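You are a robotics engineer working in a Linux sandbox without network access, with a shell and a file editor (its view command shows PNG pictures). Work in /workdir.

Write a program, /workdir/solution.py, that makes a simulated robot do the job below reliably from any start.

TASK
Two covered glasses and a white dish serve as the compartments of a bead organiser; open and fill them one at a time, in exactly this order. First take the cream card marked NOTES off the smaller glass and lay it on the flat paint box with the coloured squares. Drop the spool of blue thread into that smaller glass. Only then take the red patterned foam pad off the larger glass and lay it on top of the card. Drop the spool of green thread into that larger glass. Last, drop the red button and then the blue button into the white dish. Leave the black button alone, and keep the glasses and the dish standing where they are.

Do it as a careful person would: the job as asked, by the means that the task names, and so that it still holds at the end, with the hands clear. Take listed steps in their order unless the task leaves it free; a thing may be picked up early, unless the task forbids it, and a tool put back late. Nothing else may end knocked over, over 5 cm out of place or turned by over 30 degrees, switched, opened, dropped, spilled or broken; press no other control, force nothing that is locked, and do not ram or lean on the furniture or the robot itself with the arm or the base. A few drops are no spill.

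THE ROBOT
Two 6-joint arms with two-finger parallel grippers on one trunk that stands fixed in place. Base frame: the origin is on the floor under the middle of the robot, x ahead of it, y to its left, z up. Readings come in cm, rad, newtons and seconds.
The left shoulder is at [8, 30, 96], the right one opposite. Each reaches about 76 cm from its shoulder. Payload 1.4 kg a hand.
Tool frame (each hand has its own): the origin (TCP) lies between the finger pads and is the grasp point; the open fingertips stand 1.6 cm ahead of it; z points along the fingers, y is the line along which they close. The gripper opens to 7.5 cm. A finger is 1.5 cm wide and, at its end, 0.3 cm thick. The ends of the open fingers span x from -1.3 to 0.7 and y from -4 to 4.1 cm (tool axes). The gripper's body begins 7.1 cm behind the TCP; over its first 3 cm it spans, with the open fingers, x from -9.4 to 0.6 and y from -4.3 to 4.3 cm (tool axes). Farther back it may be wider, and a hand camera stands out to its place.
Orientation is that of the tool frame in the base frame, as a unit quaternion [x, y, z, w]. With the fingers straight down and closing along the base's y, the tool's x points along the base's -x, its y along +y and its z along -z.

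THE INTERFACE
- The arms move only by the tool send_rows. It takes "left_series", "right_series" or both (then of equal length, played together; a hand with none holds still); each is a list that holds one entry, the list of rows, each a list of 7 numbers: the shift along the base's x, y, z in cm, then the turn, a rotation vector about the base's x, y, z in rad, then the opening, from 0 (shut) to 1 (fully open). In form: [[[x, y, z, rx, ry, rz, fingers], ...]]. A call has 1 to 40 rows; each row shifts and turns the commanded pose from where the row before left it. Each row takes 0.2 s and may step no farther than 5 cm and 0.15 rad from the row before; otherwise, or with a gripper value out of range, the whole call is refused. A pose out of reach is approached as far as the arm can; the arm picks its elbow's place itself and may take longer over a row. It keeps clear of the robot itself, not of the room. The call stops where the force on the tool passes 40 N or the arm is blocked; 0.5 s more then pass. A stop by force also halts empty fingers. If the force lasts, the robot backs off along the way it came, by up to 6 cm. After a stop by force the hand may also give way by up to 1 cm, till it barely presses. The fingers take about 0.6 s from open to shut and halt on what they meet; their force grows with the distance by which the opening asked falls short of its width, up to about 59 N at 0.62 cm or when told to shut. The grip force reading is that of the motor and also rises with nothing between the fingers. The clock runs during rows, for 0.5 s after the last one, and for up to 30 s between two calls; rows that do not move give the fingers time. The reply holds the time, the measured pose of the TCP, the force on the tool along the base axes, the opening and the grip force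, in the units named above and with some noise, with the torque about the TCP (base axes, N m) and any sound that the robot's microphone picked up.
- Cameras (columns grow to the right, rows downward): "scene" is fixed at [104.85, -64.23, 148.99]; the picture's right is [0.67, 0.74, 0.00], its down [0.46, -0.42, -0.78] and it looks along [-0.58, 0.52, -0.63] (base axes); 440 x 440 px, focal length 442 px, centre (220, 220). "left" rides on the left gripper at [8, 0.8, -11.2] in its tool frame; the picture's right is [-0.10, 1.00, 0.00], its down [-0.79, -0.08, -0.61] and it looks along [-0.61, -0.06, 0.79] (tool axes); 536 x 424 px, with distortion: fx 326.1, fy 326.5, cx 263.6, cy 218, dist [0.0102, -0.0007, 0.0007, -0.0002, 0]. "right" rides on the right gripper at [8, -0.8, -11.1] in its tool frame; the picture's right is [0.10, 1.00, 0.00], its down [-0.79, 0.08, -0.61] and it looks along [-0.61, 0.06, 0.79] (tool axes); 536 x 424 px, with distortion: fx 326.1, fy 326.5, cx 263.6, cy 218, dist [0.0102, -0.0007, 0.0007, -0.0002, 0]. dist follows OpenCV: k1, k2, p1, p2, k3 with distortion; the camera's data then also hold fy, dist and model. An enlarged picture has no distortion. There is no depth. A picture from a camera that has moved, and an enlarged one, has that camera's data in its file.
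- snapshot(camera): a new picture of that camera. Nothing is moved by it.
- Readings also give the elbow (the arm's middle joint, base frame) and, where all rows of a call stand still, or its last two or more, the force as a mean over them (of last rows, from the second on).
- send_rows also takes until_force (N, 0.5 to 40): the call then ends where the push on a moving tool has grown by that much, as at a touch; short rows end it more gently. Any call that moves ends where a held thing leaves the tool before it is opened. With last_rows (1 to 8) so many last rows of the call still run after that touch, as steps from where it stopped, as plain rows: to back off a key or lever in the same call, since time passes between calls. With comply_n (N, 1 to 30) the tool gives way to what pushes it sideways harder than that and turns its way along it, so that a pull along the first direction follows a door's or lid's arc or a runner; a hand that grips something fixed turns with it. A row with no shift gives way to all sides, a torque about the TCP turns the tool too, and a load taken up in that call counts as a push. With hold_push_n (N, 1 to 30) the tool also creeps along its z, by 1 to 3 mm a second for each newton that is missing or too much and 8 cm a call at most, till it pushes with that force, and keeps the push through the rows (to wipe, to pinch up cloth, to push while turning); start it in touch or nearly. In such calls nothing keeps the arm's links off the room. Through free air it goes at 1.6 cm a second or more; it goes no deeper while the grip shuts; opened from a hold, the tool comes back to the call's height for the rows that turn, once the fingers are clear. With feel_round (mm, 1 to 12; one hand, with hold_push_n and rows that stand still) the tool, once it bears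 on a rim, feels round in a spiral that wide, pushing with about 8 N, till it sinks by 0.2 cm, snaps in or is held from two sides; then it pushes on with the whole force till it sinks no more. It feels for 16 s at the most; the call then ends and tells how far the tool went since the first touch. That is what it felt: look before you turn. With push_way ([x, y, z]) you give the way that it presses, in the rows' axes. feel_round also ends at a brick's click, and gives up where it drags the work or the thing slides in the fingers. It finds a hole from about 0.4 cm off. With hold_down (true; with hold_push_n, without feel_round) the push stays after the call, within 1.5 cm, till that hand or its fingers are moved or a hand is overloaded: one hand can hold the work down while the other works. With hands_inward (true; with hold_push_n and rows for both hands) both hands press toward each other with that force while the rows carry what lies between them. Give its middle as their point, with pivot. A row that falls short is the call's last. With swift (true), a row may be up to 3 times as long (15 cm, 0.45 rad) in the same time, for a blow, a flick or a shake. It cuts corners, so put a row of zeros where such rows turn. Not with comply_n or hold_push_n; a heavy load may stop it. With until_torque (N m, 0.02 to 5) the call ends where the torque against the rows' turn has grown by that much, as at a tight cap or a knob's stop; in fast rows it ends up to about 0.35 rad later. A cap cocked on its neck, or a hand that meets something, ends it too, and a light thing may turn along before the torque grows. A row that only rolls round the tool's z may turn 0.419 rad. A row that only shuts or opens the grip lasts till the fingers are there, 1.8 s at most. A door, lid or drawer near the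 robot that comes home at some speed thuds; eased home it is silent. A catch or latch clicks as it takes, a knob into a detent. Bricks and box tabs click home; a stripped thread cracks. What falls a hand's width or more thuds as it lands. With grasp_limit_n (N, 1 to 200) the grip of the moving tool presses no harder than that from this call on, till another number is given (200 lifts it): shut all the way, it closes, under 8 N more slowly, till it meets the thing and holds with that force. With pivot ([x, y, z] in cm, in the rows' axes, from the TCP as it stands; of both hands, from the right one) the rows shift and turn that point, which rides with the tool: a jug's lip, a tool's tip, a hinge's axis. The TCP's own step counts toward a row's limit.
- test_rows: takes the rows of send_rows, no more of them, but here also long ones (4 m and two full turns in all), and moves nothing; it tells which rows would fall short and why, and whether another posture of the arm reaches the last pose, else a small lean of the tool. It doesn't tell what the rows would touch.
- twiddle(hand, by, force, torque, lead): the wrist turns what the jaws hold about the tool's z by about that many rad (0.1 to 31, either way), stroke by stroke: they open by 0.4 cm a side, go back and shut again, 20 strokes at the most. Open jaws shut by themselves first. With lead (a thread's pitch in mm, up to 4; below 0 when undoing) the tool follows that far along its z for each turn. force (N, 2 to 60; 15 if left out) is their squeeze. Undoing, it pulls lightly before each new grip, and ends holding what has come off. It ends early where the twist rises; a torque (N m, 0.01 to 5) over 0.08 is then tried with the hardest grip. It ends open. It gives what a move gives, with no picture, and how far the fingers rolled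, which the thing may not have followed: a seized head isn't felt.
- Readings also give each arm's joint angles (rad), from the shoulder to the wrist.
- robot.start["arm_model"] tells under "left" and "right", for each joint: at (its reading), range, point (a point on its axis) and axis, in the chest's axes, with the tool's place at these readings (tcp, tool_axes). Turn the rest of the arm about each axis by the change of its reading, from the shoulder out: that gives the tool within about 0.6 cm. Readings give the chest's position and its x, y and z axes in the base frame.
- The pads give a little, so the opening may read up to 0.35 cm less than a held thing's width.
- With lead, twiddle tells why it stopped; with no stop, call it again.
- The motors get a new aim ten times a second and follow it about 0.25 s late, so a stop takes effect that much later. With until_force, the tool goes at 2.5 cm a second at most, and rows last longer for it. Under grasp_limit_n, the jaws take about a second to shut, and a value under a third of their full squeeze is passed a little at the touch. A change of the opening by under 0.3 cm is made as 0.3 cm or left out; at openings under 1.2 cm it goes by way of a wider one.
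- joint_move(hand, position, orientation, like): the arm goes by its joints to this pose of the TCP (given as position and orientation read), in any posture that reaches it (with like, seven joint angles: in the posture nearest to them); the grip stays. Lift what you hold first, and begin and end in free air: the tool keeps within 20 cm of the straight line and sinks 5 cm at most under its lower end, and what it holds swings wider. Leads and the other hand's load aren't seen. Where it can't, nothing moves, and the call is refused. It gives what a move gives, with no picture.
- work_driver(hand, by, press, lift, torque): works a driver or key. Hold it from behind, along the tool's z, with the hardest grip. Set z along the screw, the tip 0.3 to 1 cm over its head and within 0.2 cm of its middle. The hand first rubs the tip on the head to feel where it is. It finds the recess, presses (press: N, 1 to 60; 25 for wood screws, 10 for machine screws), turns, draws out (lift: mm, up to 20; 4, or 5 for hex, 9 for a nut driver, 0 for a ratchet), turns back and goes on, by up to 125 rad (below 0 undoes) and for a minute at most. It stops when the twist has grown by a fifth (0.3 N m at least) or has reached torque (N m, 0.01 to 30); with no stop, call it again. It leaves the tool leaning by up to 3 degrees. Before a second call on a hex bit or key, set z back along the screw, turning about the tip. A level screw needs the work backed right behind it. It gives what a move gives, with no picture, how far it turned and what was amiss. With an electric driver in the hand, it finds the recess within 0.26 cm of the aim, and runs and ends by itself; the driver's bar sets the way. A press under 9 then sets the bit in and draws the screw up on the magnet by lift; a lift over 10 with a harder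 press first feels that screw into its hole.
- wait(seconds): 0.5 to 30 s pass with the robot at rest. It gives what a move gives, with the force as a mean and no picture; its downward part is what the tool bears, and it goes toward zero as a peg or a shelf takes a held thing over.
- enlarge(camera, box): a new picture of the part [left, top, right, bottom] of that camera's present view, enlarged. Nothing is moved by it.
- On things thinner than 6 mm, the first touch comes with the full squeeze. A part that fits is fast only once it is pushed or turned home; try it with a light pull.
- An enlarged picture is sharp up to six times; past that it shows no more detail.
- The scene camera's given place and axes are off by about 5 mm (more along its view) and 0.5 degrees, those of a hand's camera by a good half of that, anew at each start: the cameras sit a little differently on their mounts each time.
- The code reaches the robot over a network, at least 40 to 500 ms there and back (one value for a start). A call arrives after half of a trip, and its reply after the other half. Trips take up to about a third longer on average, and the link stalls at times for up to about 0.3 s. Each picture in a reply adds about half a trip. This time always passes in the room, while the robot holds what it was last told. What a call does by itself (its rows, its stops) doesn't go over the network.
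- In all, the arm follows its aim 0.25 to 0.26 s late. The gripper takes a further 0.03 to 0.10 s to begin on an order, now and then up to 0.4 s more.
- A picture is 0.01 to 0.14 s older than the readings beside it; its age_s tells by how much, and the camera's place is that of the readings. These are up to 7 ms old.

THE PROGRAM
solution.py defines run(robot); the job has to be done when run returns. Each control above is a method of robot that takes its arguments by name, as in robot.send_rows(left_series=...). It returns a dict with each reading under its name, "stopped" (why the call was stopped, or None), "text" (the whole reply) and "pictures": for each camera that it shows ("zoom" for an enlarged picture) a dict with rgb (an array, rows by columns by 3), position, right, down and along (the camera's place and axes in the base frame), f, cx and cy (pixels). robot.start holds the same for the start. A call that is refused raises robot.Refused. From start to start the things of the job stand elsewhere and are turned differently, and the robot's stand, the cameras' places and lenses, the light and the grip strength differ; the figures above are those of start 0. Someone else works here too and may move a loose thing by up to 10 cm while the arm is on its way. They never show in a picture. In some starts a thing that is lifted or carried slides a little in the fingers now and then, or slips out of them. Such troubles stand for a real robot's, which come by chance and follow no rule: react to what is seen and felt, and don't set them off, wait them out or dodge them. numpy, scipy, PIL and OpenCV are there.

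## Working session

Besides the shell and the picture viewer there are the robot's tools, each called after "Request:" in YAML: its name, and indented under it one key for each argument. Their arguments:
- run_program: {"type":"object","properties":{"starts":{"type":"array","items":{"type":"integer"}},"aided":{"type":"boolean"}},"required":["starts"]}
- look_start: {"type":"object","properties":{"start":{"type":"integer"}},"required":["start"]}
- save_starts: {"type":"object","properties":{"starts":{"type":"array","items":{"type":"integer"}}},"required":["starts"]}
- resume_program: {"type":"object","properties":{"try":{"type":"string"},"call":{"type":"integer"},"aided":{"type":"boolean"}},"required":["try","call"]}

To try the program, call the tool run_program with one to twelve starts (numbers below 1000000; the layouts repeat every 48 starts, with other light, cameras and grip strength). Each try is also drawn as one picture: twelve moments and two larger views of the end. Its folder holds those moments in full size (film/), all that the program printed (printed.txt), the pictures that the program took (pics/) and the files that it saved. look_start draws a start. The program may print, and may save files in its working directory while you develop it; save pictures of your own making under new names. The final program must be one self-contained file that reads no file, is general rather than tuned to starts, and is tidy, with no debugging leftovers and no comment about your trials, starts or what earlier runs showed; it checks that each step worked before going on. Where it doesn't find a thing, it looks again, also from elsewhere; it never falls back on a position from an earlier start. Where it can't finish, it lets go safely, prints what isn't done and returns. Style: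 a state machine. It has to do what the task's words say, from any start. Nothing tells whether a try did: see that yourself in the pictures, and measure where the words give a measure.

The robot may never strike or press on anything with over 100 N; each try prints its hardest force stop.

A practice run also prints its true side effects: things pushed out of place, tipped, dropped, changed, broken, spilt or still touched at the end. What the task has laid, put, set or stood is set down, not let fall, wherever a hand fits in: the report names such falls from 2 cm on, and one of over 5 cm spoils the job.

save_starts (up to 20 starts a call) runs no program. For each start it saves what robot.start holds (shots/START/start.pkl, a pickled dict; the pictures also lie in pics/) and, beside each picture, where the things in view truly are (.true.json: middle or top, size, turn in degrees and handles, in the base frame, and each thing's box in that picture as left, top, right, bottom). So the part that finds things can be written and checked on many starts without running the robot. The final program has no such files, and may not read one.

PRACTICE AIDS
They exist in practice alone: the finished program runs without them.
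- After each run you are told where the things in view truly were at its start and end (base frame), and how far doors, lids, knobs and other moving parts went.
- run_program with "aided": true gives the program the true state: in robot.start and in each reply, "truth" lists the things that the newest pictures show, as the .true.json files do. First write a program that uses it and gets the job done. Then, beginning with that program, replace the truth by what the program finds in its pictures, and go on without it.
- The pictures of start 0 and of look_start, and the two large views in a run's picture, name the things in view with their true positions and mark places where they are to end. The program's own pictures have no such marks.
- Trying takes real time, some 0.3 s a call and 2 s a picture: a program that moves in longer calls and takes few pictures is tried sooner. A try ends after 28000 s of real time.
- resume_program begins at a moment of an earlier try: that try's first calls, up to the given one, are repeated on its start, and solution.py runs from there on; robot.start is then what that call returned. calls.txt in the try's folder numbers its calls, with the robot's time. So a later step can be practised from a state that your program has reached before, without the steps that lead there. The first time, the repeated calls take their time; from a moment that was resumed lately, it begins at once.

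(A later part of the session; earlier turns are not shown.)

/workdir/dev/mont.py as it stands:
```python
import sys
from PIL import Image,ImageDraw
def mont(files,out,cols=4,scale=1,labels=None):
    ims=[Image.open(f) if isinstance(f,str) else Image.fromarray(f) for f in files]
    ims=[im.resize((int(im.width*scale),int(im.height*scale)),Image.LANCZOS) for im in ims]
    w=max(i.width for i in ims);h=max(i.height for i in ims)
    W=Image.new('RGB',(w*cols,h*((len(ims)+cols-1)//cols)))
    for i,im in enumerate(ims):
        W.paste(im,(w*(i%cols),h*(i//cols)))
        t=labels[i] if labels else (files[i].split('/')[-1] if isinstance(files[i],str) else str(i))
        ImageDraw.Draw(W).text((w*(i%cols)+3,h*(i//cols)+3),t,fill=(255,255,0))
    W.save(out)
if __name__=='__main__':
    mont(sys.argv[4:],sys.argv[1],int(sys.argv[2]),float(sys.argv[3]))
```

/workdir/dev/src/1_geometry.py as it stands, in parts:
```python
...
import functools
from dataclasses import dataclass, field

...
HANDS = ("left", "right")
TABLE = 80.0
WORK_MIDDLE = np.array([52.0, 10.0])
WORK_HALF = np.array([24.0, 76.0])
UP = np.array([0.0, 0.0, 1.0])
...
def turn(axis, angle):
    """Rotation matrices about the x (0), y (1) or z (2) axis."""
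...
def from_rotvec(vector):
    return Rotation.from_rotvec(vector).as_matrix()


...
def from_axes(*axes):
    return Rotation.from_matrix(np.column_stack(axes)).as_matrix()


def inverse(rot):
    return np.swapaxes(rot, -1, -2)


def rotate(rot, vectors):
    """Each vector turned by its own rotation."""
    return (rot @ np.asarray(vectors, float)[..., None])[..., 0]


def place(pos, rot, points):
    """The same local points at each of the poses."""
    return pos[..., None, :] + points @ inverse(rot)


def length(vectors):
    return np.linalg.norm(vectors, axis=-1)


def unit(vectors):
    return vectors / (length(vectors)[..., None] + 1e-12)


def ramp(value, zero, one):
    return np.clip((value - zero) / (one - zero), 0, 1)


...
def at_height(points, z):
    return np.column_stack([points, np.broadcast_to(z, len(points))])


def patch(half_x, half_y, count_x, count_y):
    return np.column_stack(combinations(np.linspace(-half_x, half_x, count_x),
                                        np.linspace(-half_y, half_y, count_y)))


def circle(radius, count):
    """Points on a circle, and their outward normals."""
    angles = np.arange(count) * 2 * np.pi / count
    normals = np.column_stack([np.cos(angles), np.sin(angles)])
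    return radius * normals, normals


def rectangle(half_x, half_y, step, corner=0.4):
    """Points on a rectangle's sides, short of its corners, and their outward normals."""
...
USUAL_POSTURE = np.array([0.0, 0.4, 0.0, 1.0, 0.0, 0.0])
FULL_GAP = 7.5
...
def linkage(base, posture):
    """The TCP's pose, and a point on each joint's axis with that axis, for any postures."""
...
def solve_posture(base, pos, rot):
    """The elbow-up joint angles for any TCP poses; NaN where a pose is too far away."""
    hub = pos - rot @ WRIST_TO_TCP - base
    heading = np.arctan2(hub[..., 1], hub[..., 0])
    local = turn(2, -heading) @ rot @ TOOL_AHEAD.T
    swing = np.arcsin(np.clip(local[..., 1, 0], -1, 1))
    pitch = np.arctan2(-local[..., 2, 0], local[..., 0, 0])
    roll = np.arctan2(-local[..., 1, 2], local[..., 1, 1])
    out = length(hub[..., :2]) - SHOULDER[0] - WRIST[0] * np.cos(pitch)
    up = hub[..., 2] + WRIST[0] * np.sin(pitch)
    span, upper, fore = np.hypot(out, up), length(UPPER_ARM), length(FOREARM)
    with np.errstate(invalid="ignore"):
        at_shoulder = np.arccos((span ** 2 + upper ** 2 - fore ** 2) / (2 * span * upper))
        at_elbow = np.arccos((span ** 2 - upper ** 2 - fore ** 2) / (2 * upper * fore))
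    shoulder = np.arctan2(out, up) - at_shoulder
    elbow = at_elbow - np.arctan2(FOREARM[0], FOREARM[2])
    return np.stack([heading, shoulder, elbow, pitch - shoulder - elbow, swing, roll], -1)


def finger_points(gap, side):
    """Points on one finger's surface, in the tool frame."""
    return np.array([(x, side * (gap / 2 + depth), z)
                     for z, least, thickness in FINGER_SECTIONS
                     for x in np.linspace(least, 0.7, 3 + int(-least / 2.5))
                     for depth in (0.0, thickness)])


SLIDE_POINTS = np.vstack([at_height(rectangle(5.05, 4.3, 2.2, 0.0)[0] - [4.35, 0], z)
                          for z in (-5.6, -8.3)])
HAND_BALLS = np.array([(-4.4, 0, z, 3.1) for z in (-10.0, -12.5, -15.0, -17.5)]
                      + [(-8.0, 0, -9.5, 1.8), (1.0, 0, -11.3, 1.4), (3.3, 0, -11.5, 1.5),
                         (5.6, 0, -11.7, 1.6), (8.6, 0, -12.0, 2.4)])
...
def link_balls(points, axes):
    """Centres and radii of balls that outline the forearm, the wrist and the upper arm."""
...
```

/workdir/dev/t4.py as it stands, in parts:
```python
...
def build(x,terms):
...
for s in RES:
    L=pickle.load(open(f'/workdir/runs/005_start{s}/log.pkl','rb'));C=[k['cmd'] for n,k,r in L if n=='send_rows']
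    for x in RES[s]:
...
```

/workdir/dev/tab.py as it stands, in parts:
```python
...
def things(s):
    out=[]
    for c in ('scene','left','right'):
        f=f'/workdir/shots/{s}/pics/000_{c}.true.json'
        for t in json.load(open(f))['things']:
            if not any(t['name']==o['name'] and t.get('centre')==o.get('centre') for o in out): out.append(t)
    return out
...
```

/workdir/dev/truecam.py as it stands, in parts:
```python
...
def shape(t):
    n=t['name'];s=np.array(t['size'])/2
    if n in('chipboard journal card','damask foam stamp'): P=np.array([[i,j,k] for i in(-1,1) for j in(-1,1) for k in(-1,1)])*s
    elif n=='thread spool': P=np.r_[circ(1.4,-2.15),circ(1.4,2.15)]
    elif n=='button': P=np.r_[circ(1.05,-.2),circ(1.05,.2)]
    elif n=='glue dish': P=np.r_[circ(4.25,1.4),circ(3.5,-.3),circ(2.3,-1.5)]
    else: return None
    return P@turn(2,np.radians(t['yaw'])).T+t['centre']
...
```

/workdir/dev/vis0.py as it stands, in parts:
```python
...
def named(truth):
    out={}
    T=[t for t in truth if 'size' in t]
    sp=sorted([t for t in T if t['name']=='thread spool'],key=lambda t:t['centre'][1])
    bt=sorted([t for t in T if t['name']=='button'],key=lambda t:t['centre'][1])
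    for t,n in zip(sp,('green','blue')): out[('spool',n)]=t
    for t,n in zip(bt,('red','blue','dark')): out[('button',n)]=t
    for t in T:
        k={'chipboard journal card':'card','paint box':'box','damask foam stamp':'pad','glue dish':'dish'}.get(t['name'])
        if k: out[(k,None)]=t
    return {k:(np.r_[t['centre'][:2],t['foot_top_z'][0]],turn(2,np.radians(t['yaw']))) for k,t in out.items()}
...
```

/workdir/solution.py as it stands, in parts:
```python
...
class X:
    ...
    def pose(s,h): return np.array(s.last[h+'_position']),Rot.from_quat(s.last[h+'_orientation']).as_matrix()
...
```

View /workdir/pics/a.png

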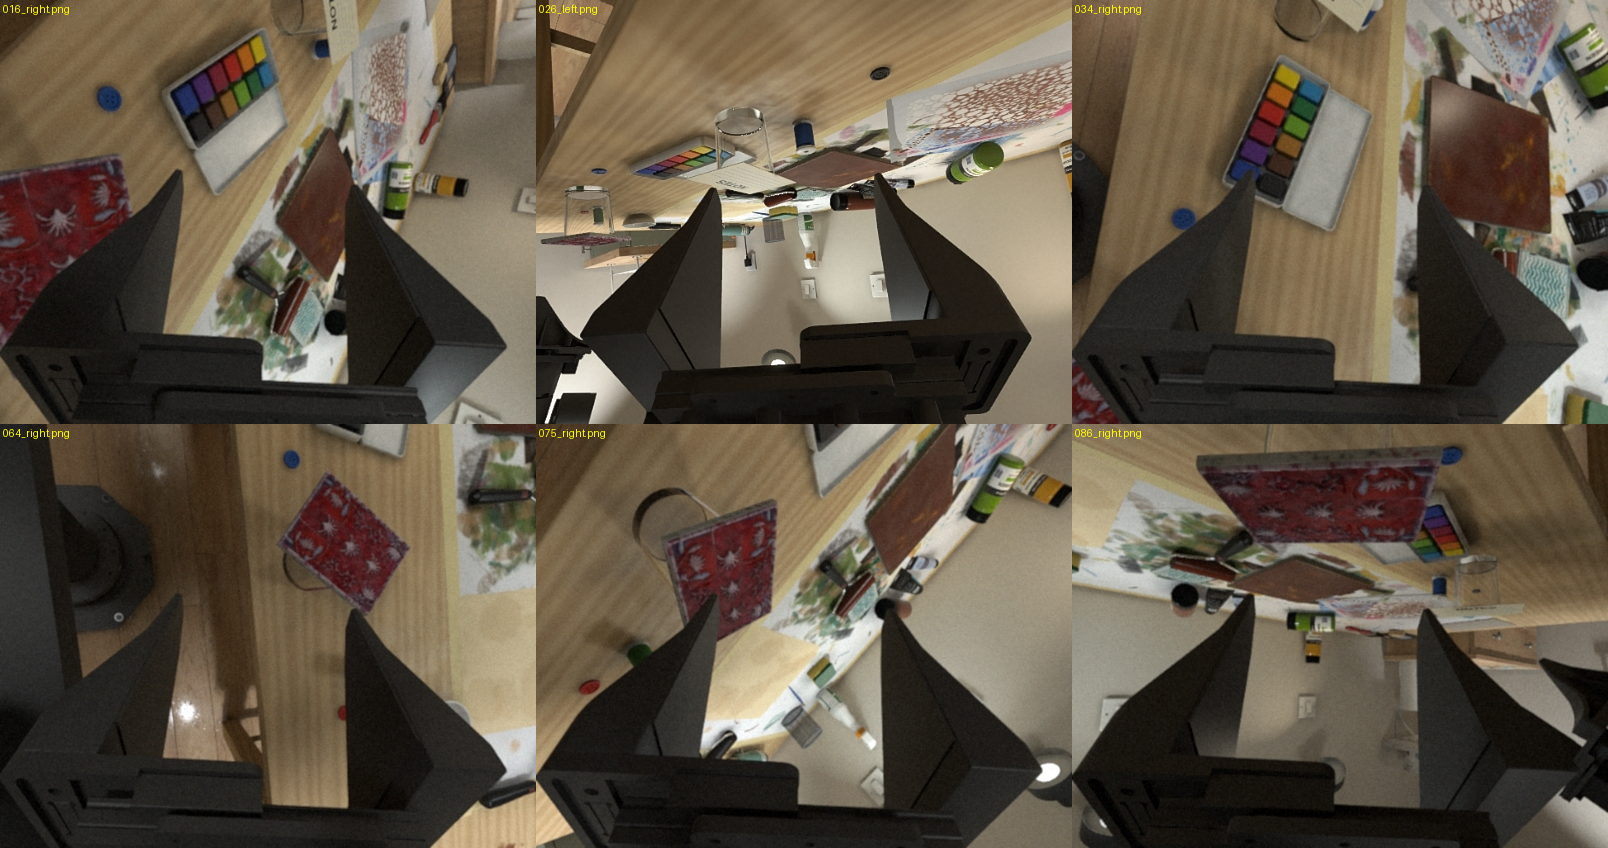

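```bash
cd /workdir && df -h . | tail -1 && cat > dev/src/2_things.py <<'EOF'
# ---------------------------------------------------------------------------------------------
# What the things look like
# ---------------------------------------------------------------------------------------------

def tint(red, blue):
    """A colour test for one hue, at any strength from about half of the given one."""
    strength = np.hypot(red, blue)

    def test(r, b, light):
        along = (r * red + b * blue) / strength
        across = np.abs(r * blue - b * red) / strength
        return ramp(along / strength, 0.35, 0.6) * ramp(across / np.maximum(along, 0.05), 0.3, 0.15)
    return test


# Colour tests give 0 to 1 from log(red / green), log(blue / green) and log brightness, each taken
# relative to the table's wood in the same picture.
WOOD = np.array([0.21, -0.33, 4.6])
PAN_TINTS = {(0, 0): (-0.88, 0.56), (1, 0): (-0.84, -0.16), (2, 0): (-0.48, -0.75),
             (3, 0): (0.19, -0.41), (0, 1): (-0.03, -1.27), (1, 1): (0.38, -0.72),
             (2, 1): (1.02, 0.15), (3, 1): (0.83, 0.54), (4, 1): (0.27, 1.02),
             (5, 1): (-0.42, 0.96)}
COLOURS = {
    "wood": lambda r, b, light: (ramp(np.hypot(r - 0.02, 0.75 * (b + 0.03)), 0.16, 0.08)
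                                 * ramp(light, -1.1, -0.8)),
    "white": lambda r, b, light: (ramp(np.hypot(r + 0.18, b - 0.29), 0.2, 0.1)
                                  * ramp(light, -0.6, -0.3)),
    "cream": lambda r, b, light: (ramp(np.hypot(r + 0.135, b - 0.135), 0.115, 0.055)
                                  * ramp(light, -0.5, -0.2)),
    "red": lambda r, b, light: ramp(r, 0.14, 0.45) * ramp(b, -0.45, -0.25),
    "blue": lambda r, b, light: ramp(b - r, 0.55, 0.8) * ramp(b, 0.3, 0.42) * ramp(r, 0, -0.15),
    "green": lambda r, b, light: ramp(r, -0.2, -0.45) * ramp(b, 0.1, -0.1),
    "black": lambda r, b, light: (ramp(np.hypot(r + 0.1, b - 0.18), 0.4, 0.25)
                                  * ramp(light, -0.4, -0.8)),
    "dark": lambda r, b, light: ramp(light, -0.3, -0.8),
    "damask": lambda r, b, light: ramp(r, -0.05, 0.15) * ramp(b, 0.1, 0.22) * ramp(b, 0.8, 0.6),
    "foam": lambda r, b, light: (ramp(b + 0.3 * r, 0.08, 0.2) * ramp(r, -0.4, -0.3)
                                 * np.maximum(ramp(light, -0.9, -0.6), ramp(r, 0, 0.2))),
    **{pan: tint(*hue) for pan, hue in PAN_TINTS.items()},
}


@dataclass(eq=False)
class Shape:
    """An upright box or cylinder in a local frame whose origin is the middle of its underside.

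    marks: (colour, height, points, weight), where a colour is expected or, if negative, is not.
    rims: (colour, points, normals, low, high), the upright walls that make its outline.
    """
    half: tuple
    height: float
    marks: list = ()
    rims: list = ()
    yaws: range = range(1)
    round: bool = False
    hollow: bool = False
    sunken_rims: bool = False
    thread: str = None

    @property
    def radius(self):
        return self.half[0] if self.round else np.hypot(*self.half)

    @functools.cached_property
    def hull(self):
        points = circle(self.radius, 12)[0] if self.round else patch(*self.half, 5, 5)
        return np.vstack([at_height(points, 0.0), at_height(points, self.height)])

    def distance(self, points):
        """The signed distance of local points from the solid."""
        if self.round:
            out = length(points[..., :2])[..., None] - self.radius
            if self.hollow:
                out = np.abs(out + WALL / 2) - WALL / 2
        else:
            out = np.abs(points[..., :2]) - self.half
        out = np.concatenate([out, np.abs(points[..., 2:] - self.height / 2) - self.height / 2], -1)
        return length(np.maximum(out, 0)) + np.minimum(out.max(-1), 0)

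    def outline(self, eye):
        """The (colour, points, tangents) of the edges that show from a local point of view."""
        parts = []
        for colour, points, normals, low, high in self.rims:
            near = ((eye[:2] - points) * normals).sum(1) > 0
            shown = ~(near & self.sunken_rims)
            tangents = at_height(normals[:, ::-1] * [-1, 1], 0.0)
            parts.append((colour, at_height(points, np.where(near, low, high))[shown],
                          tangents[shown]))
        if self.thread and length(eye[:2]) > 0.3 * eye[2]:
            for side in (-1, 1):
                angle = np.arctan2(eye[1], eye[0]) + side * np.arccos(THREAD / length(eye[:2]))
                points = np.tile(THREAD * np.array([np.cos(angle), np.sin(angle)]), (5, 1))
                parts.append((self.thread, at_height(points, np.linspace(0.7, 2.8, 5)),
                              np.tile(side * UP, (5, 1))))
        return [part for part in parts if len(part[1])]


WALL = 0.25
THREAD = 1.22


def pan_middle(column, row):
    return np.array([-6.25 + 2.5 * column, -1.8 - 3.1 * row])


def spool_shape(colour):
    return Shape((1.4, 1.4), 4.3, round=True, thread=colour,
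                 marks=[("white", 4.3, circle(1.0, 12)[0], 0.5),
                        ("white", 4.3, circle(2.1, 12)[0], -0.3),
                        (colour, 1.5, circle(0.6, 6)[0], 0.5)],
                 rims=[("white", *circle(1.4, 24), 3.9, 4.3)])


def button_shape(colour):
    return Shape((1.1, 1.1), 0.4, round=True,
                 marks=[(colour, 0.3, np.vstack([circle(0.8, 12)[0], circle(0.4, 4)[0]]), 0.85),
                        (colour, 0.3, circle(1.7, 16)[0], -0.7),
                        ("wood", 0.3, circle(1.9, 16)[0], 0.2)],
                 rims=[(colour, *circle(1.07, 24), 0.1, 0.3)])


def glass_shape(radius, height):
    return Shape((radius, radius), height, round=True, hollow=True)


CARD = Shape((6.35, 3.8), 0.2, yaws=range(0, 180, 10),
             marks=[("cream", 0.2, rectangle(5.8, 3.25, 1.3)[0], 1.0),
                    ("cream", 0.2, rectangle(7.0, 4.45, 1.5)[0], -0.8)],
             rims=[("cream", *rectangle(6.35, 3.8, 0.6), 0.0, 0.2)])
PAD = Shape((5.85, 4.4), 0.8, yaws=range(0, 180, 10),
            marks=[("damask", 0.8, patch(5.1, 3.7, 6, 5), 1.1),
                   ("damask", 0.8, rectangle(6.7, 5.2, 1.5)[0], -0.8)],
            rims=[("foam", *rectangle(5.85, 4.4, 0.6, 0.6), 0.0, 0.8)])
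PAINT_BOX = Shape((8.25, 6.7), 1.6, yaws=range(0, 360, 6), sunken_rims=True,
                  marks=[(pan, 1.2, pan_middle(*pan) + patch(0.5, 0.6, 2, 2), 0.1)
                         for pan in PAN_TINTS],
                  rims=[(pan, pan_middle(*pan) + points, normals, 1.2, 1.2) for pan in PAN_TINTS
                        for points, normals in [rectangle(1.025, 1.25, 0.8, 0.55)]])
DISH = Shape((4.25, 4.25), 3.0, round=True, hollow=True,
             marks=[("white", 2.9, np.vstack([circle(3.7, 20)[0], circle(2.0, 8)[0]]), 1.0),
                    ("white", 2.9, circle(5.0, 24)[0], -0.8)],
             rims=[("white", *circle(4.2, 40), 2.75, 2.95)])

# The edges of a finger that its own camera sees against the table: (x, depth of the finger, z).
FINGER_EDGES = np.array([[(0.6, 1.5, -3.15), (0.6, 0.72, -1.2)],
                         [(0.6, 0.72, -1.2), (0.55, 0.25, 1.5)],
                         [(0.55, 0.0, 1.55), (-0.55, 0.0, 1.55)],
                         [(-0.55, 0.0, 1.55), (-1.95, 0.0, 0.0)],
                         [(-1.95, 0.0, 0.0), (-3.7, 0.07, -2.0)]])


def finger_outline(gap):
    """The fingers' edges in the tool frame, in the form of Shape.outline."""
    shares = np.linspace(0.15, 0.85, 5)[:, None]
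    return [("dark", start + shares * (end - start), np.tile(side * unit(end - start), (5, 1)))
            for side in (-1, 1)
            for start, end in (FINGER_EDGES + [0, gap / 2, 0]) * [1, side, 1]]
EOF
cat > dev/src/3_vision.py <<'EOF'
# ---------------------------------------------------------------------------------------------
# Vision
# ---------------------------------------------------------------------------------------------

def sample(image, pixels):
    """The image's values at a grid of pixel positions; zero outside it."""
    return cv2.remap(image, np.clip(pixels, -1e4, 1e4).astype("f4"), None, cv2.INTER_LINEAR)


@dataclass(eq=False)
class Match:
    """A shape's outline fitted to a picture; each edge is (local point, normal, pixel)."""
    view: "View"
    pos: np.ndarray
    rot: np.ndarray
    edges: np.ndarray
    agreement: float
    coverage: float
    score: float = 0.0

    @property
    def quality(self):
        return self.score * self.agreement * self.coverage


class View:
    """One picture, freed of distortion, with the estimated pose of the camera that took it."""

    def __init__(self, picture, camera):
        self.camera, self.focal = camera, picture["f"]
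        self.centre = np.array([picture["cx"], picture["cy"]]) - 0.5
        rgb = np.asarray(picture["rgb"], "u1")
        if "dist" in picture:
            ideal = np.array([[self.focal, 0, self.centre[0]], [0, self.focal, self.centre[1]], UP])
            lens = ideal.copy()
            lens[1, 1] = picture["fy"]
            maps = cv2.initUndistortRectifyMap(lens, np.array(picture["dist"]), None, ideal,
                                               rgb.shape[1::-1], cv2.CV_32FC1)
            rgb = cv2.remap(rgb, *maps, cv2.INTER_CUBIC, borderMode=cv2.BORDER_REPLICATE)
        self.image = cv2.GaussianBlur(rgb.astype("f4"), (0, 0), 0.8)
        self.free = np.ones(rgb.shape[:2], "f4")
        self.colour = functools.lru_cache(None)(
            lambda name: COLOURS[name](*self.hues).astype("f4"))

    @functools.cached_property
    def table_pixels(self):
        """Rows, columns and table points of a sparse set of pixels that show the work area."""
        rows, columns = np.mgrid[2:self.free.shape[0]:5, 2:self.free.shape[1]:5].reshape(2, -1)
        rays = at_height((np.column_stack([columns, rows]) - self.centre) / self.focal, 1.0)
        points = self.down_to(self.camera.pos + rays @ self.camera.rot.T, TABLE)
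        inside = (np.abs(points[:, :2] - WORK_MIDDLE) < WORK_HALF).all(1)
        inside &= self.free[rows, columns] > 0
        return rows[inside], columns[inside], points[inside]

    @functools.cached_property
    def hues(self):
        """The three arguments of the colour tests."""
        red, green, blue = np.log(self.image + 6).transpose(2, 0, 1)
        hues = np.dstack([red - green, blue - green, (red + green + blue) / 3])
        rows, columns, points = self.table_pixels
        seen = cv2.blur(hues, (5, 5))[rows, columns]
        wooden = (np.abs(seen[:, :2] - WOOD[:2] - [0.02, 0]) < 0.1).all(1)
        wooden &= np.abs(points[:, 0] - WORK_MIDDLE[0]) < 16
        wood = np.median(seen[wooden], 0) if wooden.sum() > 50 else WOOD
        return np.ascontiguousarray((hues - wood).transpose(2, 0, 1), "f4")

    def local(self, points):
        return (points - self.camera.pos) @ self.camera.rot

    def project(self, points):
        local = self.local(points)
        return self.centre + self.focal * local[..., :2] / np.maximum(local[..., 2:], 0.01)

    def down_to(self, points, height):
        """Where the lines of sight through the points come down to that height."""
        rays = points - self.camera.pos
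        drop = np.minimum(rays[..., 2:], -1e-3)
        return self.camera.pos + rays * (height - self.camera.pos[2]) / drop

    def without(self, hulls, margin):
        """The mask of free pixels, less those near the convex hulls of some sets of points."""
        free = self.free.copy()
        for points in hulls:
            if self.local(points)[:, 2].min() > 1.5:
                corners = cv2.convexHull(np.rint(self.project(points)).astype("i4"))
                cv2.fillConvexPoly(free, corners, 0)
                cv2.polylines(free, [corners], True, 0, 2 * margin + 1)
        return free

    def shown(self, points, free):
        """The share of the points that lie on free pixels."""
        return sample(free, self.project(points)[None]).mean()

    def search(self, shape, level, middle, half, free, step=0.25):
        """The score and pose at which the shape's marks fit best within a level rectangle."""
        coarse = middle + patch(*np.broadcast_to(half, 2), 25, 75)
        shown = coarse[sample(free, self.project(at_height(coarse, level))[None])[0] > 0]
        if not len(shown):
            return 0.0, None, None
        cells = np.ceil(np.ptp(shown, axis=0) / step).astype(int) + 17
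        border = int(max(length(mark[2]).max() for mark in shape.marks) / step) + 2
        indices = np.mgrid[-border:cells[0] + border, -border:cells[1] + border]
        grid = shown.min(0) + step * (np.moveaxis(indices, 0, -1) - 8)
        pixels = {height: self.project(np.dstack([grid, np.full(grid.shape[:2], level + height)]))
                  for height in {mark[1] for mark in shape.marks}}
        maps = [sample(self.colour(colour) * free, pixels[height]) * (weight / len(points))
                for colour, height, points, weight in shape.marks]
        best = (0.0, None, None)
        for rot in turn(2, np.radians(shape.yaws)):
            scores = np.zeros(cells, "f4")
            for votes, mark in zip(maps, shape.marks):
                for i, j in np.rint(mark[2] @ rot[:2, :2].T / step).astype(int) + border:
                    scores += votes[i:i + cells[0], j:j + cells[1]]
            _, score, _, (j, i) = cv2.minMaxLoc(cv2.GaussianBlur(scores, (0, 0), 0.8))
            if score > best[0]:
                best = score, np.append(grid[i + border, j + border], level), rot
        return best

    def edges(self, outline, pos, rot, reach, free):
        """The edges found within so many pixels of an outline, and how many could have been."""
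        found, visible = [], 0
        steps = np.arange(-reach - 4, reach + 4.1, 0.5)
        falling = np.array([[1.0] * 6 + [0.0] * 3 + [-1.0] * 6]) / 6
        around = np.arange(-3, 4)
        for colour, points, tangents in outline:
            pixels = self.project(place(pos, rot, points))
            along = self.project(place(pos, rot, points + 0.01 * tangents)) - pixels
            normals = unit(along[:, ::-1] * [-1, 1])
            lines = pixels[:, None] + steps[:, None] * normals[:, None]
            usable = cv2.erode((sample(free, lines) > 0.99).astype("u1"), np.ones((1, 11)))
            visible += int(usable[:, len(steps) // 2].sum())
            fall = cv2.filter2D(sample(self.colour(colour), lines), -1, falling)
            fall *= usable * (np.abs(steps) <= reach)
            rough = steps[(fall * (1 - 0.3 * (steps / reach) ** 2)).argmax(1)]
            slope = length(np.gradient(sample(self.image, lines), axis=1))
            peak = (slope * np.exp(-0.5 * ((steps - rough[:, None]) / 2.5) ** 2)).argmax(1)
            near = np.clip(peak, 3, len(steps) - 4)[:, None] + around
            weights = np.take_along_axis(slope, near, 1)
            weights = np.maximum(weights - 0.6 * weights.max(1, keepdims=True), 1e-9)
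            offsets = np.average(steps[near], 1, weights)
            found.append(np.hstack([points, normals, pixels + offsets[:, None] * normals])
                         [fall.max(1) > 0.3])
        return np.vstack(found), visible

    def misfit(self, edges, pos, rot):
        """Each edge's distance in pixels from the posed shape, and its slope for a twist of it."""
        points = place(pos, rot, edges[:, :3])
        local, normals = self.local(points), edges[:, 3:5]
        rays = local[:, :2] / local[:, 2:]
        errors = ((self.centre + self.focal * rays - edges[:, 5:]) * normals).sum(1)
        slopes = self.focal / local[:, 2:] * at_height(normals, -(normals * rays).sum(1))
        slopes = slopes @ self.camera.rot.T
        return errors, np.hstack([slopes, np.cross(points, slopes)])

    def match(self, shape, pos, rot, free):
        """Fits the shape's outline to the picture, from a pose near the true one."""
        level, moved = pos[2], np.zeros(6)
        pixels_per_cm = self.focal / length(pos - self.camera.pos)
        stiffness = np.diag(1 / np.array([2.0, 2.0, 2.0, 0.1, 0.1, 0.2]) ** 2)
        roomy = shape.radius > 3 and not shape.sunken_rims
        for within in (1.3, 0.6, 0.25, 0.12)[0 if roomy else 1:]:
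            reach = max(3, round(within * pixels_per_cm))
            outline = shape.outline((self.camera.pos - pos) @ rot)
            edges, visible = self.edges(outline, pos, rot, reach, free)
            if len(edges) < 8:
                return None
            for scale in np.geomspace(reach, max(0.7, reach / 6), 5):
                errors, slopes = self.misfit(edges, pos, rot)
                slopes = slopes @ free_twists(pos, np.eye(3))
                weights = 1 / ((1 + (errors / scale) ** 2) * max(1, scale / 2)) ** 2
                step = -np.linalg.solve(slopes.T * weights @ slopes + stiffness,
                                        slopes.T * weights @ errors + stiffness @ moved)
                moved, pos, rot = moved + step, pos + step[:3], from_rotvec(step[3:]) @ rot
        close = np.abs(self.misfit(edges, pos, rot)[0]) < max(1.2, 0.06 * pixels_per_cm)
        grounded = self.down_to(pos, level)
        if length(grounded - pos) > 0.2 * length(pos - self.camera.pos) or close.sum() < 8:
            return None
        return Match(self, grounded, rot, edges[close], close.sum() / max(visible, close.sum()),
                     close.sum() / sum(len(part[1]) for part in outline))

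    def find(self, shape, level, middle, half, free):
        """The shape's best match within a level rectangle, if it is a convincing one."""
        score, pos, rot = self.search(shape, level, middle, half, free)
        match = self.match(shape, pos, rot, free) if score > 0.45 else None
        if match and match.agreement > 0.6 and match.coverage > 0.45:
            match.score = score
            return match
        return None
EOF
cat > dev/build.py <<'EOF'
"""python dev/build.py [dev]: joins dev/src into solution.py (dev: with the recording wrapper); always writes dev/sol.py"""
import glob,sys
src='\n\n'.join(open(f).read() for f in sorted(glob.glob('/workdir/dev/src/*.py')))
open('/workdir/dev/sol.py','w').write(src)
long=[i+1 for i,l in enumerate(src.split('\n')) if len(l)>100]
if long: print('long lines',long)
if 'dev' in sys.argv[1:]: open('/workdir/solution.py','w').write(src+'\n\n'+open('/workdir/dev/wrap.py').read()+''.join(open(f).read() for f in sys.argv[2:]))
if 'final' in sys.argv[1:]: open('/workdir/solution.py','w').write(src)
print(src.count('\n'),'lines')
EOF
python - <<'EOF'
import re
p='/workdir/dev/src/1_geometry.py';s=open(p).read()
s=s.replace('''def length(vectors):
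    return np.linalg.norm(vectors, axis=-1)
''','''def relative(base, pose):
    """A pose in the local frame of another."""
    return rotate(inverse(base[1]), pose[0] - base[0]), inverse(base[1]) @ pose[1]


def compose(base, local):
    return base[0] + rotate(base[1], local[0]), base[1] @ local[1]


def hinge_twists(points, axes):
    """The twists (shift at the origin, turn), as columns, of turns about axes through points."""
    return np.hstack([np.cross(points, axes), axes]).T


def free_twists(point, axes):
    """The twists of shifts along three axes and of turns about them through a point."""
    return np.hstack([np.hstack([axes, 0 * axes]).T, hinge_twists(point, axes)])


def length(vectors):
    return np.sqrt(np.einsum("...i,...i", vectors, vectors))
''')
open(p,'w').write(s)
EOF
python dev/build.py; python - <<'EOF'
import pickle
d=pickle.load(open('/workdir/shots/0/start.pkl','rb'))
print(d.keys()); print({k:(type(v),getattr(v,'dtype',None)) for k,v in d['pictures']['left'].items()})
L=pickle.load(open('/workdir/runs/005_start4/log.pkl','rb'))
for n,k,r in L[:16]: print(n,{a:b for a,b in k.items() if a in('camera','box')},{c:(p['rgb'].shape,p['f']) for c,p in r['pictures'].items()})
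print(L[1][2]['text'])
EOF
```

```text
/dev/vda        252G  1.9G   80G   3% /
564 lines
dict_keys(['stopped', 'text', 't', 'left_position', 'left_orientation', 'left_ft_force', 'left_moment', 'left_finger_gap', 'left_finger_force', 'left_joint angles', 'left_elbow', 'right_position', 'right_orientation', 'right_ft_force', 'right_moment', 'right_finger_gap', 'right_finger_force', 'right_joint angles', 'right_elbow', 'chest position', 'chest axes', 'pictures', 'arm_model'])
{'position': (<class 'numpy.ndarray'>, dtype('float64')), 'right': (<class 'numpy.ndarray'>, dtype('float64')), 'down': (<class 'numpy.ndarray'>, dtype('float64')), 'along': (<class 'numpy.ndarray'>, dtype('float64')), 'f': (<class 'float'>, None), 'cx': (<class 'float'>, None), 'cy': (<class 'float'>, None), 'fy': (<class 'float'>, None), 'dist': (<class 'numpy.ndarray'>, dtype('float64')), 'model': (<class 'str'>, None), 'age_s': (<class 'float'>, None), 'rgb': (<class 'numpy.ndarray'>, dtype('uint8'))}
start {} {'scene': ((440, 440, 3), 401.2), 'right': ((424, 536, 3), 326.1), 'left': ((424, 536, 3), 326.1)}
send_rows {} {}
enlarge {'camera': 'scene', 'box': [307, 256, 388, 337]} {'zoom': ((440, 440, 3), 2179.2)}
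enlarge {'camera': 'scene', 'box': [221, 260, 319, 358]} {'zoom': ((440, 440, 3), 1801.1)}
enlarge {'camera': 'scene', 'box': [326, 319, 382, 375]} {'zoom': ((440, 440, 3), 3152.0)}
enlarge {'camera': 'scene', 'box': [317, 282, 370, 335]} {'zoom': ((440, 440, 3), 3330.4)}
enlarge {'camera': 'scene', 'box': [160, 202, 224, 266]} {'zoom': ((440, 440, 3), 2758.0)}
enlarge {'camera': 'scene', 'box': [113, 236, 158, 281]} {'zoom': ((440, 440, 3), 3922.5)}
enlarge {'camera': 'scene', 'box': [169, 224, 218, 273]} {'zoom': ((440, 440, 3), 3602.3)}
enlarge {'camera': 'scene', 'box': [98, 232, 141, 275]} {'zoom': ((440, 440, 3), 4104.9)}
enlarge {'camera': 'scene', 'box': [53, 260, 101, 308]} {'zoom': ((440, 440, 3), 3677.3)}
enlarge {'camera': 'scene', 'box': [218, 245, 263, 290]} {'zoom': ((440, 440, 3), 3922.5)}
enlarge {'camera': 'scene', 'box': [382, 335, 439, 392]} {'zoom': ((440, 440, 3), 3096.7)}
send_rows {} {}
snapshot {'camera': 'left'} {'left': ((424, 536, 3), 326.1)}
snapshot {'camera': 'right'} {'right': ((424, 536, 3), 326.1)}
t: 1.2
left_position: [39.33, 30.08, 97.97]
left_orientation: [0.002, 1.0, 0.001, -0.009]
left_ft_force: [-1.2, -0.1, -1.9]
left_moment: [0.03, -0.05, 0.0]
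left_finger_gap: 7.49
left_finger_force: 0.1
left_joint angles: [-0.002, 0.431, 0.0, 1.304, 1.426, 1.573, -0.003]
left_elbow: [19.01, 29.98, 119.99]
right_position: [39.92, -29.99, 97.91]
right_orientation: [-0.004, 1.0, -0.004, -0.006]
right_ft_force: [-4.1, 0.7, -3.6]
right_moment: [0.01, -0.06, -0.02]
right_finger_gap: 7.49
right_finger_force: 0.0
right_joint angles: [0.005, 0.45, 0.0, 1.276, 1.428, 1.578, -0.003]
right_elbow: [19.49, -29.9, 119.78]
left joints allow a turn about the tool's z of: [2.094, -2.094]
right joints allow a turn about the tool's z of: [2.094, -2.094]
chest position: [0.01, 0.01, 95.98]
chest axes: [[1.0, 0.0, 0.0], [0.0, 1.0, 0.0], [0.0, 0.0, 1.0]]
```

```bash
cd /workdir && python - <<'EOF'
p='dev/src/2_things.py';s=open(p).read()
s=s.replace('''    hollow: bool = False
''','''    floor: float = None
''').replace("if self.hollow:","if self.floor:").replace("height, round=True, hollow=True)","height, round=True, floor=0.8)").replace("3.0, round=True, hollow=True,","3.0, round=True, floor=0.4,")
s=s.replace('''    rims: (colour, points, normals, low, high), the upright walls that make its outline.
''','''    rims: (colour, points, normals, low, high), the upright walls that make its outline.
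    floor: the height of the inner floor, if it is a vessel.
''').replace("ramp(light, -0.3, -0.8),","ramp(light, -0.15, -0.5),")
open(p,'w').write(s)
p='dev/src/3_vision.py';s=open(p).read()
a=s.index("    def match(self")
s=s[:a]+'''    def match(self, outline_from, pos, rot, free, within):
        """Fits an outline to the picture, from a pose within so many cm of the true one."""
        moved = np.zeros(6)
        pixels_per_cm = self.focal / length(pos - self.camera.pos)
        stiffness = np.diag(1 / np.array([2.0, 2.0, 2.0, 0.1, 0.1, 0.2]) ** 2)
        for reach in np.maximum(3, np.rint(np.geomspace(within, 0.12, 4) * pixels_per_cm)):
            outline = outline_from((self.camera.pos - pos) @ rot)
            edges, visible = self.edges(outline, pos, rot, reach, free)
            if len(edges) < 8:
                return None
            for scale in np.geomspace(reach, max(0.7, reach / 6), 5):
                errors, slopes = self.misfit(edges, pos, rot)
                slopes = slopes @ free_twists(pos, np.eye(3))
                weights = 1 / ((1 + (errors / scale) ** 2) * max(1, scale / 2)) ** 2
                step = -np.linalg.solve(slopes.T * weights @ slopes + stiffness,
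                                        slopes.T * weights @ errors + stiffness @ moved)
                moved, pos, rot = moved + step, pos + step[:3], from_rotvec(step[3:]) @ rot
        close = np.abs(self.misfit(edges, pos, rot)[0]) < max(1.2, 0.06 * pixels_per_cm)
        agreement = close.sum() / max(visible, close.sum(), 1)
        coverage = close.sum() / sum(len(part[1]) for part in outline)
        if agreement < 0.6 or coverage < 0.4:
            return None
        return Match(self, pos, rot, edges[close], agreement * coverage)

    def follow(self, shape, pos, rot, free):
        """The match of a resting shape near a pose, brought to that pose's height."""
        within = 1.3 if shape.radius > 3 and not shape.sunken_rims else 0.6
        match = self.match(shape.outline, pos, rot, free, within)
        if match:
            resting = self.down_to(match.pos, pos[2])
            if length(resting - match.pos) < 0.2 * length(pos - self.camera.pos):
                return replace(match, pos=resting)
        return None

    def find(self, shape, level, middle, half, free):
        """The shape's best match within a level rectangle, if it is a convincing one."""
        score, pos, rot = self.search(shape, level, middle, half, free)
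        match = self.follow(shape, pos, rot, free) if score > 0.45 else None
        return match and replace(match, quality=match.quality * score)
'''
s=s.replace('''    agreement: float
    coverage: float
    score: float = 0.0

    @property
    def quality(self):
        return self.score * self.agreement * self.coverage
''','''    quality: float
''')
open(p,'w').write(s)
p='dev/src/1_geometry.py';s=open(p).read()
s=s.replace("import dataclass, field","import dataclass, replace");open(p,'w').write(s)
EOF
cat > dev/src/4_world.py <<'EOF'
# ---------------------------------------------------------------------------------------------
# The model of the arms, the cameras and the things
# ---------------------------------------------------------------------------------------------

class Unknowns:
    """Small corrections that are fitted to the pictures, with their spread before any picture."""

    def __init__(self, spread):
        self.spread = np.ravel(spread).astype(float)
        self.value = np.zeros(len(self.spread))


class Frame:
    """A nominal pose, maybe on a carrier, with an unknown shift and turn."""

    def __init__(self, nominal, error, carrier=None):
        self.nominal, self.error, self.carrier = nominal, error, carrier
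        self.update()

    def update(self):
        """Works out the pose, and its twist for each unknown that it depends on."""
        pose = (self.nominal[0] + self.error.value[:3],
                from_rotvec(self.error.value[3:]) @ self.nominal[1])
        axes, self.twists = np.eye(3), {}
        if self.carrier:
            self.carrier.update()
            axes, self.twists = self.carrier.rot.T, dict(self.carrier.twists)
            pose = compose((self.carrier.pos, self.carrier.rot), pose)
        self.pos, self.rot = pose
        self.twists[self.error] = free_twists(self.pos, axes)


class Stance:
    """The tool's frame at the moment of a picture, with that moment's own play in the joints."""

    def __init__(self, arm):
        self.arm, self.reading, self.gap = arm, arm.reading, arm.gap
        self.terms = error_terms(self.reading)
        self.play = Unknowns(np.radians([0.15, 0.12, 0.12, 0.2, 0.2, 0.2]))

    def update(self):
        arm = self.arm
        posture = self.reading + arm.joint_errors(self.terms) + self.play.value
        self.pos, self.rot, points, axes = linkage(arm.base, posture)
        joints = hinge_twists(points, axes)
        self.twists = {arm.shift: np.eye(6, 3), self.play: joints,
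                       arm.bend: np.hstack([joints * term for term in self.terms])}


def error_terms(reading):
    """What a joint's error is made of: a constant, its angle, and the hand's weight on it."""
    pos, _, points, axes = linkage(np.zeros(3), reading)
    levers = (np.cross((pos + 2 * points[-1]) / 3 - points, -UP) * axes).sum(1)
    return np.array([np.ones(6), reading - USUAL_POSTURE, levers / [40, 40, 30, 12, 6, 3]])


def camera_pose(picture):
    return (np.array(picture["position"], float),
            from_axes(picture["right"], picture["down"], picture["along"]))


class Arm:
    """One arm: its readings, its fitted errors, what it was last told and what it holds."""

    def __init__(self, name, start):
        self.name, self.side = name, 1 if name == "left" else -1
        self.read(start)
        offset, rot = linkage(np.zeros(3), self.reading)[:2]
        pos = np.array(start[name + "_position"])
        self.nominal_base = pos - offset
        self.mount = relative((pos, rot), camera_pose(start["pictures"][name]))
        self.mount_error = Unknowns([0.3] * 3 + [0.006] * 3)
        self.shift = Unknowns([1.3, 0.7, 0.6])
        self.bend = Unknowns(np.radians([[0.6, 0.8, 1.3, 2.5, 2.0, 2.2], [0.6] * 6, [0.35] * 6]))
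        self.stance = Stance(self)
        self.command, self.opening = self.reading, FULL_GAP
        self.load = self.hold = None

    def read(self, reply):
        angles = np.delete(reply[self.name + "_joint angles"], 2)
        signs = [-self.side, 1, 1, 1, self.side, -self.side]
        self.reading = (angles - [0, 0, np.pi / 2, 0, np.pi / 2, 0]) * signs
        self.gap = reply[self.name + "_finger_gap"]

    def joint_errors(self, terms):
        return (terms * self.bend.value.reshape(terms.shape)).sum(0)

    def error_at(self, reading):
        """True less read joint angles; the play last seen still counts in nearby postures."""
        nearness = np.exp(-length(reading - self.stance.reading) ** 2)
        return self.joint_errors(error_terms(reading)) + nearness * self.stance.play.value

    def reading_for(self, posture):
        return posture - self.error_at(posture - self.error_at(posture))

    @property
    def base(self):
        return self.nominal_base + self.shift.value

    @property
    def posture(self):
        return self.reading + self.error_at(self.reading)

    @property
    def pose(self):
        return linkage(self.base, self.posture)[:2]

    def balls(self):
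        """Centres and radii of balls that outline the arm and the hand behind the fingers."""
        pos, rot, points, axes = linkage(self.base, self.posture)
        centres, radii = link_balls(points, axes)
        return (np.vstack([centres, place(pos, rot, HAND_BALLS[:, :3])]),
                np.append(radii, HAND_BALLS[:, 3]))

    def hand_hulls(self):
        """Sets of points whose convex hulls are the fingers, their slide and the load."""
        parts = [finger_points(self.gap, -1), finger_points(self.gap, 1), SLIDE_POINTS]
        if self.load:
            parts.append(place(*self.hold, self.load.shape.hull))
        return [place(*self.pose, part) for part in parts]


@dataclass(eq=False)
class Thing:
    """A thing of the job; it has a frame while it rests where it has been seen."""
    name: str
    shape: Shape
    support: "Thing" = None
    frame: Frame = None

    @property
    def level(self):
        return self.support.seat if self.support else TABLE

    @property
    def seat(self):
        """The height at which something rests on or in this thing."""
        return self.level + (self.shape.floor or self.shape.height)

    @property
    def pos(self):
        return self.frame.pos

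    @property
    def pose(self):
        return self.frame.pos, self.frame.rot

    @property
    def yaw(self):
        return heading(self.frame.rot[:, 0])

    @property
    def hull(self):
        return place(*self.pose, self.shape.hull)

    def put(self, pos, rot):
        """Starts a new estimate of where the thing rests."""
        stacked = self.support and self.level < TABLE + 5
        spread = [20, 20] + ([0.3, 0.05, 0.05] if stacked else [0.03, 0.003, 0.003])
        yaw, yaw_spread = (0.0, 0.001) if self.shape.round else (heading(rot[:, 0]), 1.0)
        self.frame = Frame((np.append(pos[:2], self.level), turn(2, yaw)),
                           Unknowns(spread + [yaw_spread]))

    def lies_at(self, match):
        turned = 0 if self.shape.round else abs(np.sin(heading(match.rot[:, 0]) - self.yaw))
        return length(match.pos - self.pos) < 0.9 and turned < 0.08


class World:
    """All that is known, and the sightings that it is fitted to."""

    def __init__(self, start):
        self.arms = [Arm(name, start) for name in HANDS]
        self.scene_error = Unknowns([0.45] * 3 + [0.007] * 3)
        self.small_glass = Thing("smaller glass", glass_shape(3.5, 8.0))
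        self.large_glass = Thing("larger glass", glass_shape(4.0, 9.2))
        self.card = Thing("card", CARD, self.small_glass)
        self.pad = Thing("foam pad", PAD, self.large_glass)
        self.box = Thing("paint box", PAINT_BOX)
        self.dish = Thing("white dish", DISH)
        self.spools = {colour: Thing(f"{colour} spool", spool_shape(colour))
                       for colour in ("blue", "green")}
        self.buttons = {colour: Thing(f"{colour} button", button_shape(colour))
                        for colour in ("red", "blue", "black")}
        self.things = [self.pad, self.card, self.box, self.dish, *self.spools.values(),
                       *self.buttons.values(), self.small_glass, self.large_glass]
        self.sightings = []

    @property
    def placed(self):
        return [thing for thing in self.things if thing.frame]

    def other(self, arm):
        return self.arms[1 - self.arms.index(arm)]

    def view(self, picture, arm=None):
        """The view of a picture from an arm's camera or the scene's, with the robot masked out."""
        view = View(picture, Frame(arm.mount, arm.mount_error, Stance(arm)) if arm
                    else Frame(camera_pose(picture), self.scene_error))
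        disc = at_height(circle(1.0, 12)[0], 0.0) @ view.camera.rot.T
        hulls = [hull for each in self.arms for hull in each.hand_hulls()]
        hulls += [centre + radius * disc for each in self.arms
                  for centre, radius in zip(*each.balls()) if view.local(centre)[2] > 2 * radius]
        view.free = view.without(hulls, 10 if arm else 2)
        return view

    def mask(self, view, thing):
        """The pixels in which neither the robot nor another thing can hide or mimic a thing."""
        return view.without([other.hull for other in self.placed if other is not thing
                             and not other.shape.floor and other.seat > thing.level + 0.1], 1)

    def fit(self, tolerance):
        """Refits all unknowns, narrowing the misfit allowed a sighting from so many pixels."""
        frames = list(dict.fromkeys(frame for subject, match in self.sightings
                                    for frame in (subject, match.view.camera)))
        if not frames:
            return
        blocks = list(dict.fromkeys(block for frame in frames for block in frame.twists))
        spread = np.concatenate([block.spread for block in blocks])
        ends = np.cumsum([len(block.spread) for block in blocks])
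        slots = dict(zip(blocks, np.split(np.arange(len(spread)), ends)))
        for scale in np.geomspace(tolerance, 3, 2 + int(np.log2(tolerance / 3))):
            matrix = np.diag(1 / spread ** 2)
            gradient = np.concatenate([block.value for block in blocks]) / spread ** 2
            for subject, match in self.sightings:
                twists = {block: -twist for block, twist in match.view.camera.twists.items()}
                for block, twist in subject.twists.items():
                    twists[block] = twists.get(block, 0) + twist
                errors, slopes = match.view.misfit(match.edges, subject.pos, subject.rot)
                shared = np.column_stack([0.04 * slopes[:, :3], 0.3 + 0.04 * length(slopes[:, :3])])
                noise = np.diag((0.4 + 0.02 * length(slopes[:, :3])) ** 2) + shared @ shared.T
                jacobian = slopes @ np.hstack(list(twists.values()))
                weighted = np.linalg.solve(noise, jacobian).T
                weighted /= (1 + np.mean(errors ** 2) / scale ** 2) ** 3
                used = np.concatenate([slots[block] for block in twists])
                matrix[np.ix_(used, used)] += weighted @ jacobian
                gradient[used] += weighted @ errors
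            step = np.linalg.solve(matrix, gradient)
            for block in blocks:
                block.value -= step[slots[block]]
            for frame in frames:
                frame.update()

    def take_stock(self, views, spread):
        """Finds every thing anew, where most of the views agree on it within so many cm."""
        self.sightings = []
        for thing in self.things:
            thing.frame = None
        for view in views:
            view.camera.update()
            if view.camera.carrier:
                self.sight_fingers(view)
        for thing in self.things:
            if not thing.shape.marks:
                continue
            found = [view.find(thing.shape, thing.level, WORK_MIDDLE, WORK_HALF,
                               self.mask(view, thing)) for view in views]
            groups = [[other for other in found if other and length(other.pos - match.pos) < spread]
                      for match in found if match]
            if groups:
                group = max(groups, key=lambda each: sum(match.quality ** 2 for match in each))
                best = max(group, key=lambda match: match.quality)
                thing.put(best.pos, best.rot)
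                for match in group:
                    self.note(thing, match)
        self.fit(20 * spread)
        self.place_glasses()

    def sight_fingers(self, view):
        """Notes where a hand's camera sees its own fingers, which ties it to the tool."""
        tool = view.camera.carrier
        match = view.match(lambda eye: finger_outline(tool.gap), tool.pos, tool.rot,
                           np.ones_like(view.free), 0.8)
        if match:
            self.sightings.append((tool, match))

    def note(self, thing, match):
        """Keeps a sighting; a rectangle may have been matched half a turn round."""
        if match.rot[:, 0] @ thing.frame.rot[:, 0] < 0:
            match.edges[:, :2] *= -1
        self.sightings.append((thing.frame, match))

    def place_glasses(self):
        """A glass stands under the middle of its cover."""
        for cover in (self.card, self.pad):
            if cover.frame and cover.support in (self.small_glass, self.large_glass):
                cover.support.put(*cover.pose)

    def observe(self, view, wanted=(), within=15.0):
        """Follows the things in a view, seeks missed and wanted ones, and tells which it saw."""
        seen = []
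        for thing in self.placed:
            if not thing.shape.marks:
                continue
            free = self.mask(view, thing)
            shown = view.shown(thing.hull, free)
            match = view.follow(thing.shape, *thing.pose, free) if shown > 0.3 else None
            if not match and (shown > 0.7 or thing in wanted):
                match = view.find(thing.shape, thing.level, thing.pos[:2], within, free)
            if match and not thing.lies_at(match):
                if match.quality < (0.2 if thing in wanted else 0.5):
                    continue
                thing.put(match.pos, match.rot)
            if match:
                self.note(thing, match)
                seen.append(thing)
        if seen:
            self.fit(15)
            self.place_glasses()
            if view.camera.carrier:
                view.camera.carrier.arm.stance = view.camera.carrier
        return seen
EOF
python - <<'EOF'
p='/workdir/dev/src/1_geometry.py';s=open(p).read()
s=s.replace('''def ramp(value''','''def heading(vectors):
    return np.arctan2(vectors[..., 1], vectors[..., 0])


def ramp(value''')
s=s.replace('''    heading = np.arctan2(hub[..., 1], hub[..., 0])
    local = turn(2, -heading) @''','''    local = turn(2, -heading(hub)) @''').replace("np.stack([heading, shoulder,","np.stack([heading(hub), shoulder,")
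open(p,'w').write(s)
EOF
cat > dev/dv.py <<'EOF'
"""offline helpers around dev/sol.py"""
import os;os.environ['OPENBLAS_NUM_THREADS']='1'
import sys;sys.path.insert(0,'/workdir/dev')
import pickle,time,json,glob
import sol
from sol import *
from mont import mont
np.set_printoptions(precision=2,suppress=True,linewidth=170)
def named(truth):
    T=[t for t in truth if 'size' in t];out={}
    for nm,names in(('thread spool',('green spool','blue spool')),('button',('red button','blue button','black button'))):
        L=sorted([t for t in T if t['name']==nm],key=lambda t:t['centre'][1])
        if len(L)==len(names): out.update(zip(names,L))
    for t in T:
        k={'chipboard journal card':'card','paint box':'paint box','damask foam stamp':'foam pad','glue dish':'white dish','glass of colour wash':'smaller glass','rinse glass':'larger glass'}.get(t['name'])
        if k: out[k]=t
    return {k:(np.r_[t['centre'][:2],t['foot_top_z'][0]],turn(2,np.radians(t['yaw']+90*(k=='foam pad')))) for k,t in out.items()}
def draw(world,view,g=0.7):
    im=(255*(view.image/255.)**g*(0.6+0.4*view.free[...,None])).astype('u1').copy()
    for t in world.placed:
        if view.local(t.pos)[2]<2: continue
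        P=t.hull if not t.shape.rims else place(*t.pose,np.vstack([p[1] for p in t.shape.outline((view.camera.pos-t.pos)@t.frame.rot)]))
        for u in view.project(P):
            if abs(u).max()<2000: cv2.circle(im,tuple(np.rint(u).astype(int).tolist()),1,(255,0,255),-1)
    for f,m in world.sightings:
        if m.view is view:
            for u in m.edges[:,5:]: cv2.circle(im,tuple(np.rint(u).astype(int).tolist()),1,(0,255,0),-1)
    return im
EOF
cat > dev/t6.py <<'EOF'
from dv import *
for s in (0,4,12,26):
    L=pickle.load(open(f'/workdir/runs/005_start{s}/log.pkl','rb'))
    w=World(L[0][2]);tr=named(L[0][2]['truth']);V=[];Z=[]
    for n,k,r in L[1:]:
        if 'left_position' in r:
            for a in w.arms:a.read(r)
        if n=='enlarge': Z.append(w.view(r['pictures']['zoom']))
        if n=='snapshot' and k['camera']!='scene': V.append(w.view(r['pictures'][k['camera']],w.arms[HANDS.index(k['camera'])]))
    for sp in(7,1.5):
        t=time.time();w.take_stock(Z[:6]+V[:14],sp)
        res=[np.sqrt(np.mean(m.view.misfit(m.edges,f.pos,f.rot)[0]**2)) for f,m in w.sightings]
        print(s,'%.1fs'%(time.time()-t),len(res),'fingers',sum(isinstance(f,Stance) for f,m in w.sightings),np.percentile(res,[50,90,100]),np.median([r for r,(f,m) in zip(res,w.sightings) if isinstance(f,Stance)]))
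    print({t.name[:7]:(np.round(t.pos-tr[t.name][0],1)[:2].tolist(),sum(f is t.frame for f,m in w.sightings)) for t in w.placed if t.name in tr})
    for a in w.arms: print(a.shift.value,np.degrees(a.bend.value[:6]),a.mount_error.value[:3],np.degrees(a.mount_error.value[3:]))
    out=[];t=time.time()
    for v in V[14:]:
        v.camera.update();p=v.camera.carrier.pos.copy();fr=[x.frame for x in w.things[:9]]
        seen=w.observe(v);out.append('%d:%.2f'%(len(seen),length(v.camera.carrier.pos-p))+''.join('!'+x.name+'%.1f'%length(x.pos-f.pos) for x,f in zip(w.things,fr) if x.frame is not f))
    print(' '.join(out),'%.2fs'%((time.time()-t)/len(out)))
    if s==4: mont([draw(w,v) for v in V[:6]],'/workdir/pics/a.png',3)
EOF
python dev/build.py; python dev/t6.py
```

```text
881 lines
Still running in the background as job /tmp/bash_jobs.1000/d07c6d4e74ed (pid 2400).
```

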